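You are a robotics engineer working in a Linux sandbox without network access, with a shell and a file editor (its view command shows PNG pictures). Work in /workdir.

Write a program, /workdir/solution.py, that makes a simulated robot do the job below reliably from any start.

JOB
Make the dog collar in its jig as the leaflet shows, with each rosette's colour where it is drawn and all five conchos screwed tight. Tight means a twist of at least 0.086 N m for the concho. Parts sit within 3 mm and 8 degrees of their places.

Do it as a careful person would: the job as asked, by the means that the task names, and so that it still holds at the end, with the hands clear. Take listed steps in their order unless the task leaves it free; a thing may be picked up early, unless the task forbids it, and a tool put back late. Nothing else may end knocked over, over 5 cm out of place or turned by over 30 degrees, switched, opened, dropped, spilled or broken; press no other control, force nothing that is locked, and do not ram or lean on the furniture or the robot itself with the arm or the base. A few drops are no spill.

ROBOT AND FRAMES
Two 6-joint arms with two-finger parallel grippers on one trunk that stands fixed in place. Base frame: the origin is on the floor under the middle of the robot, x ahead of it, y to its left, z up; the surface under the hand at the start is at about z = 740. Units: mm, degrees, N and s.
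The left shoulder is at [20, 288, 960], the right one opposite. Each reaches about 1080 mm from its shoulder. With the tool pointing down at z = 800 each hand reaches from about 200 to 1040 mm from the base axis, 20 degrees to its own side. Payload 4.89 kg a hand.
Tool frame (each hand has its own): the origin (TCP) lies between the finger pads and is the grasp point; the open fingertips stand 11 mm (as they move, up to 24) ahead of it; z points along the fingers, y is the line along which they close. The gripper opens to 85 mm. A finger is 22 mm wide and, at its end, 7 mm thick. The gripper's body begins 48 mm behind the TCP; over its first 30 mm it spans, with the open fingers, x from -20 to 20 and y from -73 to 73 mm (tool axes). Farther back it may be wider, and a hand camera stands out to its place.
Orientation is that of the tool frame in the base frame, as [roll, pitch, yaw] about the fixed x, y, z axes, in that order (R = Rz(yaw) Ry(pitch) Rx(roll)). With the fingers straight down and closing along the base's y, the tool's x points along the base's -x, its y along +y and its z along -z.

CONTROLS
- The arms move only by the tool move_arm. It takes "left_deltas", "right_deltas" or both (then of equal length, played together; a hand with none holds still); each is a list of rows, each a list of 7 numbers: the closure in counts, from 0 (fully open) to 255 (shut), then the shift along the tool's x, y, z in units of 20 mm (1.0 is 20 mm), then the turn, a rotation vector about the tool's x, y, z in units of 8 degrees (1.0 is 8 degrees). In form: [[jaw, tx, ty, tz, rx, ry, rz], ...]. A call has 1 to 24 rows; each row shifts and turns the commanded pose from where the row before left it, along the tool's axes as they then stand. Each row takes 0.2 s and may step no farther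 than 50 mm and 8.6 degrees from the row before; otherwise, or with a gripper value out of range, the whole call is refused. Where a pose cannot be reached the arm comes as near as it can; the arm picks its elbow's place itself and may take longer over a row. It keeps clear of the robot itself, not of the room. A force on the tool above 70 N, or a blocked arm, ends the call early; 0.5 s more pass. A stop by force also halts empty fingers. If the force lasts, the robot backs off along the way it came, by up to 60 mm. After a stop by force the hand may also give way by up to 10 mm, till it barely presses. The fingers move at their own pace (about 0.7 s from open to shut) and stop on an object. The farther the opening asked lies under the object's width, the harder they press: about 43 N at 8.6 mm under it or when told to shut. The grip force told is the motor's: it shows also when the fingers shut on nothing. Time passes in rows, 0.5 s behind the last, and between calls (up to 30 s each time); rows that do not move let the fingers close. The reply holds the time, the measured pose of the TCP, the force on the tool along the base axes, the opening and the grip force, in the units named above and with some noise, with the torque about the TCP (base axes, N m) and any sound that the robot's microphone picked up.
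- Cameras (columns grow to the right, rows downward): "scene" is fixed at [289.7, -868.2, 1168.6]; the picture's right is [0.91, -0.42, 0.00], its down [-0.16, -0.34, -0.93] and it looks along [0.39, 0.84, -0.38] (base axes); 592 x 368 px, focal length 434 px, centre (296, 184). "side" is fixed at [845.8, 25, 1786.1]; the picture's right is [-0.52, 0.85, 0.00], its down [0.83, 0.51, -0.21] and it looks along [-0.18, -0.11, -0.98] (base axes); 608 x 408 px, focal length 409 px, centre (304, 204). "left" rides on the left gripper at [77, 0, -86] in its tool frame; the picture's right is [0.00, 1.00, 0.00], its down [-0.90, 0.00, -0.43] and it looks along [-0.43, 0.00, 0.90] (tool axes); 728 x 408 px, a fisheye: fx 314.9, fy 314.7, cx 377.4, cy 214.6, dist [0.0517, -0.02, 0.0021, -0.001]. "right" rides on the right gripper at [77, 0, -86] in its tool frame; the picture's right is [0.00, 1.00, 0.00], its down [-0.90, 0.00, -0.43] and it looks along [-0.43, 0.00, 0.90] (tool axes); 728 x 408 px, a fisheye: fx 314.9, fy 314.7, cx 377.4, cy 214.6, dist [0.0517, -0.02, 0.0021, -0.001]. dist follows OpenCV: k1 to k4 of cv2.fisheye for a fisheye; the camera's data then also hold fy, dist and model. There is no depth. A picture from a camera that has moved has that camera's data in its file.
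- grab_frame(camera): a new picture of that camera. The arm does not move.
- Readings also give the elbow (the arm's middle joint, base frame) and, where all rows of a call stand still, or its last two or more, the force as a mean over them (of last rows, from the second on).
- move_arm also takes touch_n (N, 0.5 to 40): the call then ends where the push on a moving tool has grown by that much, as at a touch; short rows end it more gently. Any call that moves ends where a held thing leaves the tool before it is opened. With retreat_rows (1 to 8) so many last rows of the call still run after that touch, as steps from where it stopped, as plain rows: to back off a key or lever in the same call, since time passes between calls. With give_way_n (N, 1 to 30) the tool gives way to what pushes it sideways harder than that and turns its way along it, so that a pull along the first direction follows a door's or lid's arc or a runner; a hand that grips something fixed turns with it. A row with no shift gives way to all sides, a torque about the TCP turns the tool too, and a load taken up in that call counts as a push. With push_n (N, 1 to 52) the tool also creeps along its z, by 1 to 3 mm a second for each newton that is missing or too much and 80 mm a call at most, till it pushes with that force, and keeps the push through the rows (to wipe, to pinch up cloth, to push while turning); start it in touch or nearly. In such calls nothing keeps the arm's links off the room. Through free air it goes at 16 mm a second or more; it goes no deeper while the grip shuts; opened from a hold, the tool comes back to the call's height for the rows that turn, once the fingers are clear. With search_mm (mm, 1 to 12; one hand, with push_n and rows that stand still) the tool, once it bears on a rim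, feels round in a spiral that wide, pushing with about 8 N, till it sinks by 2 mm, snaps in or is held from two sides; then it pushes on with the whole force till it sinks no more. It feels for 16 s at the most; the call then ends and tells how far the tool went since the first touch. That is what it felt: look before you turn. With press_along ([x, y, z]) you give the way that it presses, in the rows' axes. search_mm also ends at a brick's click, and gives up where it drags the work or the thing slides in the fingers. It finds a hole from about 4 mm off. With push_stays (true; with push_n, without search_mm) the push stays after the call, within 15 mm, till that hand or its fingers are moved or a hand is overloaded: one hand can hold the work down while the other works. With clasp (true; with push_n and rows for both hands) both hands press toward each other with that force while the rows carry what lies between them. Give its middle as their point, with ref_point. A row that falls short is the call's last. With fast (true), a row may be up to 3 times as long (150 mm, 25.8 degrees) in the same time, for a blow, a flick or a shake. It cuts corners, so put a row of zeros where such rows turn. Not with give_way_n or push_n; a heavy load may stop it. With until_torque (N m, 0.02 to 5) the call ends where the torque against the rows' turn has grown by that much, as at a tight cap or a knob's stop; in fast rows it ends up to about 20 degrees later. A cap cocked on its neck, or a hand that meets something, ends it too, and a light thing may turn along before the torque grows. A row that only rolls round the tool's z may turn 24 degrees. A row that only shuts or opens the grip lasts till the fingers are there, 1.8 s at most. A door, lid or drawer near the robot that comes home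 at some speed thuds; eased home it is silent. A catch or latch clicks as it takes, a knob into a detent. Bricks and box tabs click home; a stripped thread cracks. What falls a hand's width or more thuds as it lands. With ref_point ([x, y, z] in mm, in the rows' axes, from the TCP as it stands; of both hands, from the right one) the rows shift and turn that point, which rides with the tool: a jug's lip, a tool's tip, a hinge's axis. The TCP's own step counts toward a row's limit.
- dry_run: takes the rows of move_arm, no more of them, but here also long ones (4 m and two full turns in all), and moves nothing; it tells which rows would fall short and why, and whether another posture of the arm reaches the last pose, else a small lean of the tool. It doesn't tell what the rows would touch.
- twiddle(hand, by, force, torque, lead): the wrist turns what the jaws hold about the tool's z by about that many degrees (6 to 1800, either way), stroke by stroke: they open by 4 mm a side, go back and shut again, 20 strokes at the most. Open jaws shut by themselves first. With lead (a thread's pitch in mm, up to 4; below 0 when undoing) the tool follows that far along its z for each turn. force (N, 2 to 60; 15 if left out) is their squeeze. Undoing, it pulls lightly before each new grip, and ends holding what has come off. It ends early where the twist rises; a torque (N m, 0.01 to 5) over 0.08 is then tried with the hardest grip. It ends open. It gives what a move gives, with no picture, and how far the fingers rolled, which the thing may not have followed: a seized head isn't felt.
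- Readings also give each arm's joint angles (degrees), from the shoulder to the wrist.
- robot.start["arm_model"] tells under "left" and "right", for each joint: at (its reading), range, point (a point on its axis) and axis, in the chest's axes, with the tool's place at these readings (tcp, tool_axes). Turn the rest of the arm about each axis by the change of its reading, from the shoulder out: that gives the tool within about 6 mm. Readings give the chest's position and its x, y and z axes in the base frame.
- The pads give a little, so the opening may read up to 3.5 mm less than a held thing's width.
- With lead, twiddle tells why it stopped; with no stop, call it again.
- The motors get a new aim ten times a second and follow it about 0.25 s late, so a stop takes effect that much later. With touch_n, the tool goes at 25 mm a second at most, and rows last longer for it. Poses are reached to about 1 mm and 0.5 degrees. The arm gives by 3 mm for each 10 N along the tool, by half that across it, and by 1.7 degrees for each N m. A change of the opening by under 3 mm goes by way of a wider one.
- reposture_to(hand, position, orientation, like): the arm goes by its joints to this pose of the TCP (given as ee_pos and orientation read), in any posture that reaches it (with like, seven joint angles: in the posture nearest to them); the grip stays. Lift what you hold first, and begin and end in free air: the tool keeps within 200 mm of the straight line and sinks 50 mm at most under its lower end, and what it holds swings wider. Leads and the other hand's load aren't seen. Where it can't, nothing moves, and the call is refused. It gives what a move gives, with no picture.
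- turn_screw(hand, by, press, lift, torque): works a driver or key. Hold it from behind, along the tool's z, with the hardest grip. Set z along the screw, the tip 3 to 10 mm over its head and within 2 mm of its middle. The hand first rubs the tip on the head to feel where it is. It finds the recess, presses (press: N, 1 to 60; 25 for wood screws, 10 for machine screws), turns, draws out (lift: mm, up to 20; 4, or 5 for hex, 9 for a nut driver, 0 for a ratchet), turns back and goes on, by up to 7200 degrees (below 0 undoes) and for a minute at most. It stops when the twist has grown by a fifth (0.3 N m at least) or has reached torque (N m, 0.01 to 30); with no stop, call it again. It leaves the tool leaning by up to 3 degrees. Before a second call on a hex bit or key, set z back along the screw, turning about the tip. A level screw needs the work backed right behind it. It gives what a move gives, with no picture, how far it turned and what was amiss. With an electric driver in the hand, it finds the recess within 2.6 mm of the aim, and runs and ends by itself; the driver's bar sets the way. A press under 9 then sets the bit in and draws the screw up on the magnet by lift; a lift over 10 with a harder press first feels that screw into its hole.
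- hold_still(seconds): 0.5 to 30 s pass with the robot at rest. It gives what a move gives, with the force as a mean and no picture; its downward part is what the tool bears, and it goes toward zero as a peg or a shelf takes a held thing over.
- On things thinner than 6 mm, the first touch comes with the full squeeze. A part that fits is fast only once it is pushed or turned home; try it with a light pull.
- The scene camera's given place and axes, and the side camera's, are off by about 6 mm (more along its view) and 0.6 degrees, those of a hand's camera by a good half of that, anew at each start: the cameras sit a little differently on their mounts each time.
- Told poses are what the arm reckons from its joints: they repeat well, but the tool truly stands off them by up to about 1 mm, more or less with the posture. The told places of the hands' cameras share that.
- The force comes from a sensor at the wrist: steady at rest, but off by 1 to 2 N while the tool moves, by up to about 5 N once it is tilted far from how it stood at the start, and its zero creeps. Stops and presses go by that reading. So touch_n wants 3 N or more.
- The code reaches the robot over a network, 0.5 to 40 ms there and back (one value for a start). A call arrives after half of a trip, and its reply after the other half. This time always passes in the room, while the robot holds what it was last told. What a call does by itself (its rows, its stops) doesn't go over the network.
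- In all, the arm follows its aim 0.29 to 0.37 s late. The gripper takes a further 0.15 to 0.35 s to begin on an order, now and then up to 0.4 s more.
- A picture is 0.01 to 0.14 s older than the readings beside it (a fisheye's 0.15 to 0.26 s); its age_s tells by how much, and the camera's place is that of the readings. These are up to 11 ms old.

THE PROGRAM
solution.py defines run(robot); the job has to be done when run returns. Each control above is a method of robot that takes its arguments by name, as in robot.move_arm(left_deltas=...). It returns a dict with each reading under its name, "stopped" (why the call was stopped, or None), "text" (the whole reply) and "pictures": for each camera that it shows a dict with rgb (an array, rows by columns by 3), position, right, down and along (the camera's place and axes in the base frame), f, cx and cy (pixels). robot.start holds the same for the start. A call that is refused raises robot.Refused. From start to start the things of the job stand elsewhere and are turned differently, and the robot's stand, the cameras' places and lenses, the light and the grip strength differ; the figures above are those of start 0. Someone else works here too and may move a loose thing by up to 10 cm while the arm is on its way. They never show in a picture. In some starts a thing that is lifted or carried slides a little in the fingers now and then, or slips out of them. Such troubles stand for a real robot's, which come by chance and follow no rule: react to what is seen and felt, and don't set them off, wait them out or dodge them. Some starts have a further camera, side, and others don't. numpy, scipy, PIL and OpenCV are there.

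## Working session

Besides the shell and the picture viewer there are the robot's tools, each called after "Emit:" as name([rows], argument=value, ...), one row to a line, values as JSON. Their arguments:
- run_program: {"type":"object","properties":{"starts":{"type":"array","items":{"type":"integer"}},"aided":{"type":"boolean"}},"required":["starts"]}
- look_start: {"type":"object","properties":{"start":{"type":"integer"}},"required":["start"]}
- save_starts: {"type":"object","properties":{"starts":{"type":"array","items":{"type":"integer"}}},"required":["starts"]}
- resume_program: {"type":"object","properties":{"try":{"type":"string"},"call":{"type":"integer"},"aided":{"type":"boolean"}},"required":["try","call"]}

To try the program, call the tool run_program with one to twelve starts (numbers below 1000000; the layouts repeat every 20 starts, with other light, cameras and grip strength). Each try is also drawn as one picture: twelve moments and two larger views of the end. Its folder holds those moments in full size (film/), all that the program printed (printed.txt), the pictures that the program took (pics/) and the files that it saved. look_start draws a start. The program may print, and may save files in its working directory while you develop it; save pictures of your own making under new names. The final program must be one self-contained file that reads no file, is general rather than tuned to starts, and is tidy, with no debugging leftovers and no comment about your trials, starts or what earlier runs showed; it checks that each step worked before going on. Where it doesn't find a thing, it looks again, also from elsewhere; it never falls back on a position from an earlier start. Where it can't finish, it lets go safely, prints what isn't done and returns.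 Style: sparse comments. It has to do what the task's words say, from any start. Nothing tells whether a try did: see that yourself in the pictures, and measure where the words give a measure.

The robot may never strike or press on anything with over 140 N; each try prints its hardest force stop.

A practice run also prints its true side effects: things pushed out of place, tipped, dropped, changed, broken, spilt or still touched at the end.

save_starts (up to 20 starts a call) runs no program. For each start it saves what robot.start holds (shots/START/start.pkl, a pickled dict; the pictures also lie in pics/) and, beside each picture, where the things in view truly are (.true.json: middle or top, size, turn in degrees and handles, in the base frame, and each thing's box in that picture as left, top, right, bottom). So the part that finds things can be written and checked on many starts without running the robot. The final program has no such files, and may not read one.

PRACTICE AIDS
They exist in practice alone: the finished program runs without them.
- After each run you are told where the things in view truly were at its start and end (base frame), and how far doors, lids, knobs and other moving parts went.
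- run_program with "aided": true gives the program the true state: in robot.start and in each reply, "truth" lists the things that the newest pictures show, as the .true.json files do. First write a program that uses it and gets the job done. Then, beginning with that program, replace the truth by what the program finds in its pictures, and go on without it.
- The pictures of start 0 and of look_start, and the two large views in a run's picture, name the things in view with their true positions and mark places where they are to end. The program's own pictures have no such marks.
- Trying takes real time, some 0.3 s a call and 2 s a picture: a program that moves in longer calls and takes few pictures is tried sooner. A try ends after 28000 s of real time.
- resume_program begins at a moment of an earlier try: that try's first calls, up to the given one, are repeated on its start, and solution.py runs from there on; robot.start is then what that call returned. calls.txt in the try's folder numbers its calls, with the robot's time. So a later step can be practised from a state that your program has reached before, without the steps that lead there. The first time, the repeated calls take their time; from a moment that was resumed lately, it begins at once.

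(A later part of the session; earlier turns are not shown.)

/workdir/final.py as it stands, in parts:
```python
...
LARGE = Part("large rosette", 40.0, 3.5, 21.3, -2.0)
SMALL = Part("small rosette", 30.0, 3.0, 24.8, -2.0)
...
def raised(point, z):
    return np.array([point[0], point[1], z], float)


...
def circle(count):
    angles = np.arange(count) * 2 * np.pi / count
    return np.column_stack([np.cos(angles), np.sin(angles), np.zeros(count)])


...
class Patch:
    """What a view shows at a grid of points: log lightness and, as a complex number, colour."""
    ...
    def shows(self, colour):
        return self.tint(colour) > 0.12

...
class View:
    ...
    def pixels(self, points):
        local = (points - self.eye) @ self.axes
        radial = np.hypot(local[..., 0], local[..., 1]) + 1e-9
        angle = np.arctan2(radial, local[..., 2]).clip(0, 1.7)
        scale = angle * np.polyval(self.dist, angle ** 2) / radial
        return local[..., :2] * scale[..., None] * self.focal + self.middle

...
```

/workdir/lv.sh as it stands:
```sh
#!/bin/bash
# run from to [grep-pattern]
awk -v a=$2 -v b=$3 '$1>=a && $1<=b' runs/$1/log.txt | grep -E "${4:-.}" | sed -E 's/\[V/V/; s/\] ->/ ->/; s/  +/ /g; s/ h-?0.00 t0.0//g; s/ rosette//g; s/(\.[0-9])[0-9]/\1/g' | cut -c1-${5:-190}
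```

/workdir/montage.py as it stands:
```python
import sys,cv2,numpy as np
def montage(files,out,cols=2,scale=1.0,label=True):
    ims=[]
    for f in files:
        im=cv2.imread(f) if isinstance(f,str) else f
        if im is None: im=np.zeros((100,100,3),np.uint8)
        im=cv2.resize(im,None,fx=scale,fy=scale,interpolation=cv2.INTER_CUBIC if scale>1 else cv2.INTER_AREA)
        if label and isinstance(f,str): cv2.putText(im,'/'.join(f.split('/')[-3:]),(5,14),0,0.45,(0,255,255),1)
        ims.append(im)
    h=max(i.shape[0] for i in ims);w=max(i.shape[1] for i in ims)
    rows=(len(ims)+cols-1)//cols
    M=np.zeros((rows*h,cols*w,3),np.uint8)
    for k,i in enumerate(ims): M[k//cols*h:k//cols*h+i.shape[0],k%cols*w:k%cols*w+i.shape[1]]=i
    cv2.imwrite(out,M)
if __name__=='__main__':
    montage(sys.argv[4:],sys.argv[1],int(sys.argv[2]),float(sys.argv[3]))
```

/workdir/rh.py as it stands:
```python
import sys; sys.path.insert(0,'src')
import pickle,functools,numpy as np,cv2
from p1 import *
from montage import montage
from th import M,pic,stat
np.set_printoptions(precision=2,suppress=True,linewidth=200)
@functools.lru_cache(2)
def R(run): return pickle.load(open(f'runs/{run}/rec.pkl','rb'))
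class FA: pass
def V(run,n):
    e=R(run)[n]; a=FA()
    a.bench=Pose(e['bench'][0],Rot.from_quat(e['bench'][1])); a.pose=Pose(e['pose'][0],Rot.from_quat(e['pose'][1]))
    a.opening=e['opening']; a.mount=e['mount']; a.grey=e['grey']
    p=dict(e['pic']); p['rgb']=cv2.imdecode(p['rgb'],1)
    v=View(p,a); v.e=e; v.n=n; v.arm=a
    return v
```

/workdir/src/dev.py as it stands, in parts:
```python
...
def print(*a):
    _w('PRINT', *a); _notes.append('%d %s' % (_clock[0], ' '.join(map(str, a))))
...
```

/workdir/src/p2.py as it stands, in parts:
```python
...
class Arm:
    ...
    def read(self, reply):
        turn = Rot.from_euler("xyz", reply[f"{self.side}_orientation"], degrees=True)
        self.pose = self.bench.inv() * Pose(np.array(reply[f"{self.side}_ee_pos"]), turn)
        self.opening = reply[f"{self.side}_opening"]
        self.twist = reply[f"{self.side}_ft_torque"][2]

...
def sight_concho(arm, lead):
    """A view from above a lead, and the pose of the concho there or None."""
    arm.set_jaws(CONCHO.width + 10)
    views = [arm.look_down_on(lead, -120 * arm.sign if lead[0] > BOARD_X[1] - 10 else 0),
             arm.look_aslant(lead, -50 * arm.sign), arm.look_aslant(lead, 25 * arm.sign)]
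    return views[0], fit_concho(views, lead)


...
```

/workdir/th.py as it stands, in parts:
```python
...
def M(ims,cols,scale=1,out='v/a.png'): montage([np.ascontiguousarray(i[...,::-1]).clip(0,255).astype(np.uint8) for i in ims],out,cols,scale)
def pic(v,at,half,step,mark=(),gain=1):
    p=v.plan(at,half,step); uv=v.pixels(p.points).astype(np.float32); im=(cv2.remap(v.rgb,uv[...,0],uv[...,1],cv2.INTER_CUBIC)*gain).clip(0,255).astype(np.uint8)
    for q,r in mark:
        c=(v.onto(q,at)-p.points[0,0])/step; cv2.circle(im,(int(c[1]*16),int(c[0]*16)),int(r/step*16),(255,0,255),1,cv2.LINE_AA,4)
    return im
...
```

View /workdir/v/a.png

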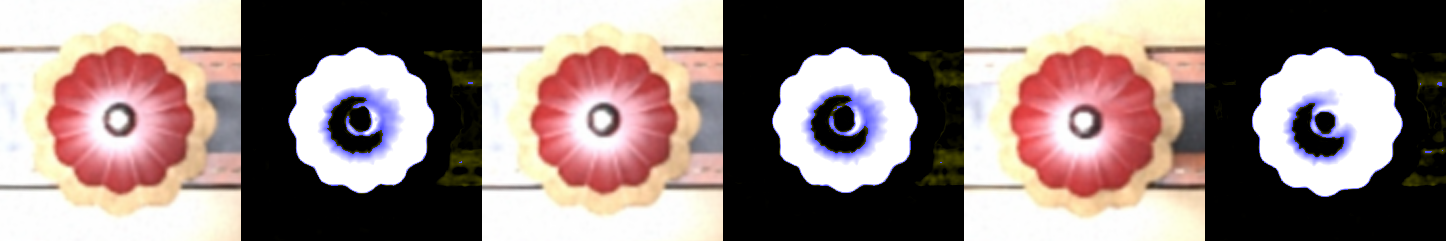

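```bash
cd /workdir; cat > st4.py <<'EOF'
from rh import *
import re,glob,sys,collections
from multiprocessing import Pool
RS=np.array([0.2,0.24,0.28,0.32,0.36,0.40])
def one(d):
    run=d[5:]; L=open(d+'/log.txt').read().split('\n'); out=[]; last=None
    for i,l in enumerate(L):
        m=re.search(r'find_post \[V(\d+) .*-> \[(.*)\]',l)
        if m: last=(int(m[1]),np.array(m[2].split(),float))
        m=re.search(r'rosette_seated \[\w+ (\w+) rosette (\w+) (\S+)\] -> True',l); pos=True
        if not m: m=re.search(r'fit_rosette \[\[V\d+\] (\w+) rosette (\w+)',l); pos=False
        if not m: continue
        part=LARGE if m[1]=='large' else SMALL
        P=Patch(V(run,last[0]),raised(last[1],part.seat+part.thick)+circle(24)[:,None]*RS[:,None]*part.width)
        out.append((pos,m[1]+m[2],run[-3:],last[0],P.shows(m[2]).mean(0)))
    return out
rows=sum(Pool(6).map(one,sorted(glob.glob('runs/027_*')+glob.glob('runs/03[13]_*'))),[])
for pos in (True,False):
  for k in sorted({r[1] for r in rows}):
    r=[x for x in rows if x[0]==pos and x[1]==k]; a=np.array([x[4] for x in r])
    f=(lambda v:np.sort(v)[:3]) if pos else (lambda v:np.sort(v)[::-1][:3])
    print(pos,k,len(r),'rings',(a.min(0) if pos else np.sort(a,0)[-2]),'old',f(a[:,[0,2,4]].mean(1)),'new',f(a[:,[2,3,4,5]].mean(1)))
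EOF
python3 st4.py; python3 - <<'EOF'
from rh import *
ims=[]
for run,n,at,s in (('033_start328',54,[70.5,83.4,51.3],[75,81.3,51.3]),('033_start331',44,[71.1,28.9,50.5],[74.2,30.4,50.5]),('033_start333',55,[71,82.5,50.8],[74.2,81.3,50.8])):
    v=V(run,n); ims.append(pic(v,np.array(at),30,0.2,[(np.array(at),19),(np.array(s),3)]))
M(ims,3)
EOF
```

```text
True largecream 106 rings [0.46 0.54 0.79 0.88 0.92 0.83] old [0.72 0.97 0.99] new [0.85 1.   1.  ]
True largeteal 71 rings [1. 1. 1. 1. 1. 1.] old [1. 1. 1.] new [1. 1. 1.]
True smallred 104 rings [0.58 0.79 1.   1.   1.   1.  ] old [0.86 0.88 0.92] new [1. 1. 1.]
True smallteal 69 rings [1. 1. 1. 1. 1. 1.] old [1. 1. 1.] new [1. 1. 1.]
False largecream 110 rings [0.42 0.67 0.79 0.75 0.71 0.75] old [0.65 0.65 0.58] new [0.75 0.73 0.71]
False largeteal 71 rings [0. 0. 0. 0. 0. 0.] old [0. 0. 0.] new [0. 0. 0.]
False smallred 105 rings [0. 0. 0. 0. 0. 0.] old [1. 0. 0.] new [1. 0. 0.]
False smallteal 71 rings [0. 0. 0. 0. 0. 0.] old [0. 0. 0.] new [0. 0. 0.]
```

View /workdir/v/a.png

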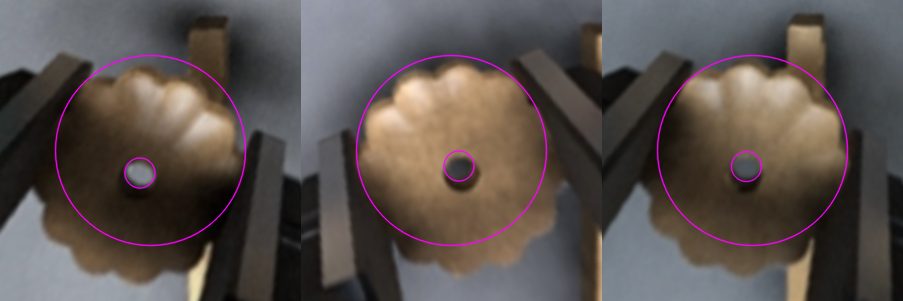

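```bash
cd /workdir; ./lv.sh 033_start324 990 1880 "FAULT|PRINT|SLIP|fit_concho.*-> P|right_concho|place_concho|tighten|SEARCH|put_aside|leads|pick_up" 210 | sed -E 's/V[0-9]+ V[0-9]+ V[0-9]+\] //; s/fit_concho/fc/' | head -30
```

```text
1006.1 fc [[149. 381.8 -3.4] -> P([148.7, 377.8, -1.2] h95.0 t50.0)
1014.5 PRINT concho 3: the fingers found no room beside the concho
1093.5 leads [L([149.0, 382.0] 1.8 cs) L([205.0, 303.0] 1.8 cs) L([-126.0, 135.0] 1.1 cs) L([13.0, -66.0] 1.0 cs) L([154.0, -459.0] 1.0 cs) L([5.0, 203.0] 0.0 cs) L([-26.0, -193.0] 0.0 cs) L([-25.0, 177.0] 0.0 
1163.9 fc [[149. 381.8 -3.4] -> P([148.5, 377.8, -1.0] h90.0 t50.0)
1175.3 pick_up [left concho P([148.5, 376.4, -9.1]) -90.0 7 -> P([-6.4, -0.0, 25.6] h-90.0 t0.2)
1188.4 right_concho [left V131 P([148.5, 377.8, -1.0] h90.0 t50.0) [ 95. 190. 0.] -> None
1203.8 fc [[ 95. 190. 8.6] -> P([96.2, 190.0, 4.8])
1211.9 pick_up [left concho P([96.2, 190.0, 0.0]) 0 0 -> P([-0.0, -0.0, 25.4] h0.1 t0.1)
1222.0 place_concho [left P([-0.0, -0.0, 25.4] h0.1 t0.1) 112.0 -> [ 0.8 112.7 33.2]
1279.6 tighten [left [ 0.8 112.7 54.5] -> True
1298.8 fc [[205.2 302.8 -3.4] -> P([204.5, 302.5, -6.7])
1308.2 pick_up [left concho P([204.5, 302.5, -12.0]) 0 0 -> P([-0.6, -0.0, 25.2] h0.2 t0.1)
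1310.2 SLIP 11 [684.6 253.2 823.8] 10.8 ['place_concho', 'sight_post', 'look_down_on', 'travel', 'move', 'follow', 'send']
1310.2 PRINT concho 4: it slipped out
1374.6 leads [L([-127.0, 134.0] 1.1 cs) L([-26.0, -169.0] 0.0 cs)]
1406.4 fc [[-126.5 134.5 -3.4] -> P([-125.3, 133.8, -6.6])
1415.6 pick_up [left concho P([-125.3, 133.8, -12.0]) 0 0 -> P([0.1, 0.0, 25.7] h0.2 t0.2)
1426.5 place_concho [left P([0.1, 0.0, 25.7] h0.2 t0.2) 56.0 -> [ 0.2 56.5 33.2]
1491.7 tighten [left [ 0.2 56.5 54.5] -> True
1530.7 leads [L([15.0, 67.0] 1.1 cs) L([-27.0, -176.0] 0.0 cs) L([-25.0, -202.0] 0.0 cs)]
1639.5 leads [L([1.0, 74.0] 1.3 cs) L([1.0, -73.0] 1.2 cs) L([-0.0, 124.0] 1.2 cs) L([6.0, 104.0] 1.2 cs) L([-5.0, -101.0] 1.2 cs) L([-16.0, 63.0] 1.2 cs) L([-15.0, -63.0] 1.2 cs) L([318.0, -576.0] 1.1 cs) L([-
1677.7 fc [[ 6.3 103.6 24.6] -> P([0.6, 112.9, 32.8])
1722.5 fc [[ -4.6 -101.5 24.6] -> P([-0.3, -111.4, 33.1])
1870.8 PRINT concho 5: no loose concho was found
```

```bash
cd /workdir; for d in runs/0{17,18,19,27,31,33}_*; do grep -H -A60 "SLIP" $d/log.txt 2>/dev/null | grep -E "SLIP|PRINT.*slipped" | paste - - | sed -E "s/runs\/([0-9]+)_start([0-9]+)\/log.txt[:-]/\1.\2 /; s/runs.*PRINT//; s/'//g; s/, (move|follow|send)//g; s/  +/ /g" | cut -c1-150; done; python3 - <<'EOF'
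from rh import *
run='033_start324'; E=R(run)
c=[n for n,e in enumerate(E) if 1530<e['t']<1640 and e['side']=='left']
print([(n,E[n]['pose'][0].round()) for n in c])
ims=[]
for n in c:
    if E[n]['pose'][0][0]>200:
        v=V(run,n); im=v.rgb.copy(); p=v.pixels(np.array([374,244,-5.])); cv2.circle(im,tuple(int(x) for x in p),14,(255,0,255),1); ims.append(im)
M(ims,2)
EOF
```

```text
017.106 348.1 SLIP 11 [ 57. 123.5 75.3] 0.0 [add_rosette, place_rosette, sight_post, look_down_on, travel]	 large rosette 3 (cream): it slipped out
017.106 496.5 PRINT large rosette 5 (cream): it slipped out	
017.119 1130.5 SLIP 9 [-2.1 15.9 74. ] 0.0 [place_concho, sight_post, look_down_on, travel]	 concho 5: it slipped out
019.106 728.1 SLIP 15 [115.1 41.6 71.7] 29.5 [put_aside, set_down, travel, faulty]	 large rosette 5 (cream): it slipped out
019.106 861.3 PRINT small rosette 1 (teal): it slipped out	runs/019_start106/log.txt:1488.1 SLIP 2 [117.4 -38.5 35.8] 18.7 [pick_up, close_on, rise, f
019.106 1488.1 PRINT small rosette 3 (red): it slipped out	runs/019_start106/log.txt:1555.3 SLIP 2 [118.3 -38.2 37.6] 16.8 [pick_up, close_on, rise, f
019.106 1555.3 PRINT small rosette 3 (red): it slipped out	 small rosette 4 (red): it slipped out
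019.106 1720.8 SLIP 5 [63.2 72.6 74.3] 18.7 [place_rosette, thread, travel, faulty]	 small rosette 4 (red): it slipped out
019.106 1783.8 SLIP 5 [-4.8 54.5 64.2] 18.7 [place_rosette, thread, travel, faulty]	 small rosette 4 (red): it slipped out
019.106 2007.1 SLIP 7 [75.1 91.2 74.3] 18.7 [place_rosette, sight_post, look_down_on, travel, faulty]	 small rosette 4 (red): it slipped out
019.106 2226.8 PRINT concho 1: it slipped out	runs/019_start106/log.txt:2956.8 SLIP 10 [ 0.2 55. 56.6] 17.5 [work, add_concho, screw_on, roll, faulty]
019.106 3094.0 SLIP 13 [ 95.3 -176.1 44.3] 11.3 [add_concho, fetch_concho, right_concho, faulty]	 concho 5: it slipped out
019.106 3430.7 SLIP 10 [ 0.1 -0.6 56.7] 17.5 [work, add_concho, screw_on, roll, faulty]	runs/019_start106/log.txt:3480.4 SLIP 1 [ 0. -0.3 58.1] 18.0 [
019.106 3540.9 SLIP 1 [ 0.1 -0.2 55.9] 29.3 [every, work, add_concho, screw_on, set_jaws, faulty]	
019.107 1345.7 SLIP 5 [75.1 43. 75.1] 18.6 [place_rosette, sight_post, look_down_on, travel, faulty]	 small rosette 4 (red): it slipped out
019.117 917.6 SLIP 1 [125.5 -39.2 27. ] 18.8 [pick_rosette, pick_up, close_on, set_jaws, faulty]	 small rosette 2 (red): it slipped out
019.117 4167.8 SLIP 1 [ 0.5 55.4 54.1] 22.0 [every, work, add_concho, screw_on, set_jaws, faulty]	runs/019_start117/log.txt:4201.6 SLIP 1 [ 0.8 54.8 5
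019.117 4230.2 SLIP 1 [ 0.9 54.1 58. ] 18.4 [every, work, add_concho, screw_on, set_jaws, faulty]	runs/019_start117/log.txt:4244.9 SLIP 1 [ 0.6 55.5 5
019.117 4288.1 SLIP 10 [ 1. 54.6 56.8] 31.6 [work, add_concho, screw_on, roll, faulty]	
019.120 981.0 SLIP 1 [ 63.1 112.5 27.6] 18.6 [pick_rosette, pick_up, close_on, set_jaws, faulty]	runs/019_start120/log.txt:1383.6 SLIP 1 [ 70.8 120.7 
019.120 1417.5 PRINT small rosette 5 (teal): it slipped out	runs/019_start120/log.txt:1477.8 SLIP 1 [47.2 19.7 27.5] 18.6 [pick_rosette, pick_up, clos
019.120 1543.7 SLIP 1 [55.5 18.2 27.3] 18.6 [pick_rosette, pick_up, close_on, set_jaws, faulty]	runs/019_start120/log.txt:1611.7 SLIP 1 [54.1 23.4 27.
019.120 2165.5 SLIP 1 [ 1.1 112.6 58.6] 17.1 [every, work, add_concho, screw_on, set_jaws, faulty]	runs/019_start120/log.txt:2221.7 SLIP 1 [ 1.6 111.8
019.121 901.2 SLIP 1 [ 102.6 -220.9 27.9] 18.8 [pick_rosette, pick_up, close_on, set_jaws, faulty]	 small rosette 5 (teal): it slipped out
019.121 1500.5 SLIP 15 [ 78.1 -109.1 76.7] 10.8 [place_concho, sight_post, look_down_on, travel, faulty]	 concho 1: it slipped out
019.121 3475.8 SLIP 5 [ 76.7 112. 69.1] 11.2 [place_concho, sight_post, look_down_on, travel, faulty]	 concho 4: it slipped out
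019.123 456.2 SLIP 1 [ 72.8 -33.2 26.7] 28.7 [pick_rosette, pick_up, close_on, set_jaws, faulty]	 large rosette 4 (teal): it slipped out
019.123 1102.8 SLIP 1 [114.4 -39.2 26.8] 18.9 [pick_rosette, pick_up, close_on, set_jaws, faulty]	runs/019_start123/log.txt:1166.9 SLIP 1 [115.1 -42.9
019.123 1230.6 SLIP 1 [115.1 -36.8 26.9] 18.9 [pick_rosette, pick_up, close_on, set_jaws, faulty]	runs/019_start123/log.txt:1365.9 SLIP 7 [ 53.8 110.3
019.123 1365.9 PRINT small rosette 4 (red): it slipped out	 small rosette 5 (teal): it slipped out
019.124 1331.7 SLIP 1 [93.8 17.3 27. ] 18.8 [pick_rosette, pick_up, close_on, set_jaws, faulty]	 concho 1: it slipped out
019.130 1020.3 SLIP 1 [ 45.5 301.7 27.2] 18.7 [pick_rosette, pick_up, close_on, set_jaws, faulty]	runs/019_start130/log.txt:1254.4 SLIP 2 [ 41.9 303.6
019.130 1254.4 PRINT small rosette 4 (red): it slipped out	 small rosette 4 (red): it slipped out
019.132 1418.7 SLIP 7 [ 55.9 -110.6 69.2] 18.9 [place_rosette, sight_post, look_down_on, travel, faulty]	 small rosette 2 (red): it slipped out
019.132 1522.9 PRINT small rosette 3 (red): it slipped out	runs/019_start132/log.txt:2284.1 SLIP 7 [89.9 59.8 75.2] 11.1 [place_concho, sight_post, lo
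019.132 2284.1 PRINT concho 3: it slipped out	 concho 3: it slipped out
019.135 339.5 SLIP 1 [121.6 -39.6 27.1] 28.4 [pick_rosette, pick_up, close_on, set_jaws, faulty]	runs/019_start135/log.txt: 889.9 SLIP 1 [43.3 10.5 27
019.135 1082.9 SLIP 1 [ 75.4 -115.5 27.1] 18.7 [pick_rosette, pick_up, close_on, set_jaws, faulty]	 small rosette 5 (teal): it slipped out
019.135 1217.1 SLIP 2 [ 50.2 -13. 27.6] 18.7 [pick_up, close_on, rise, faulty]	 small rosette 5 (teal): it slipped out
019.135 1388.8 PRINT concho 1: it slipped out	runs/019_start135/log.txt:2040.5 SLIP 2 [ 95.1 -205.2 42. ] 10.8 [right_concho, close_on, rise, faulty]
019.135 2040.5 PRINT concho 5: it slipped out	
019.139 900.9 SLIP 1 [ 48.7 -11.6 26.9] 18.9 [pick_rosette, pick_up, close_on, set_jaws, faulty]	 small rosette 4 (red): it slipped out
019.139 1080.5 SLIP 5 [35.1 46.2 72.6] 18.9 [place_rosette, thread, travel, faulty]	 small rosette 4 (red): it slipped out
019.139 1348.4 PRINT small rosette 5 (teal): it slipped out	runs/019_start139/log.txt:1438.5 SLIP 1 [116.5 -40.1 26.9] 18.9 [pick_rosette, pick_up, cl
019.139 1706.9 PRINT concho 2: it slipped out	
027.204 756.5 SLIP 5 [553. 175.3 826.9] 17.7 [add_rosette, place_rosette, thread, travel]	 small rosette 5 (teal): it slipped out
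027.208 1261.1 SLIP 9 [523.3 171.9 827.6] 11.2 [place_concho, sight_post, look_down_on, travel]	 concho 5: it slipped out
031.317 880.2 SLIP 2 [436.4 111. 817.2] 10.9 [place_concho, thread, settle]	 concho 2: it slipped out
031.319 1108.3 SLIP 9 [607. 156.9 825.7] 10.8 [place_concho, sight_post, look_down_on, travel]	 concho 4: it slipped out
031.320 1233.5 SLIP 15 [844.7 -50.9 828.8] 11.0 [fetch_concho, right_concho, set_down, travel]	 concho 5: it slipped out
033.324 1310.2 SLIP 11 [684.6 253.2 823.8] 10.8 [place_concho, sight_post, look_down_on, travel]	 concho 4: it slipped out
033.325 947.7 SLIP 7 [611.8 -44.2 821.4] 10.9 [place_concho, sight_post, look_down_on, travel]	 concho 3: it slipped out
033.333 606.8 SLIP 9 [506.8 19.7 822. ] 16.7 [add_rosette, place_rosette, sight_post, look_down_on, travel]	 small rosette 2 (red): it slipped out
[(172, array([90., 66., 75.])), (173, array([14., 67., 75.])), (174, array([14., 67., 75.])), (188, array([-94., 160., 185.])), (189, array([-93., 430., 185.])), (190, array([ 87., 430., 185.])), (191, array([227., 430., 185.])), (192, array([227., 191., 185.])), (193, array([ 87., 191., 185.])), (194, array([ 87.,  20., 185.]))]
```

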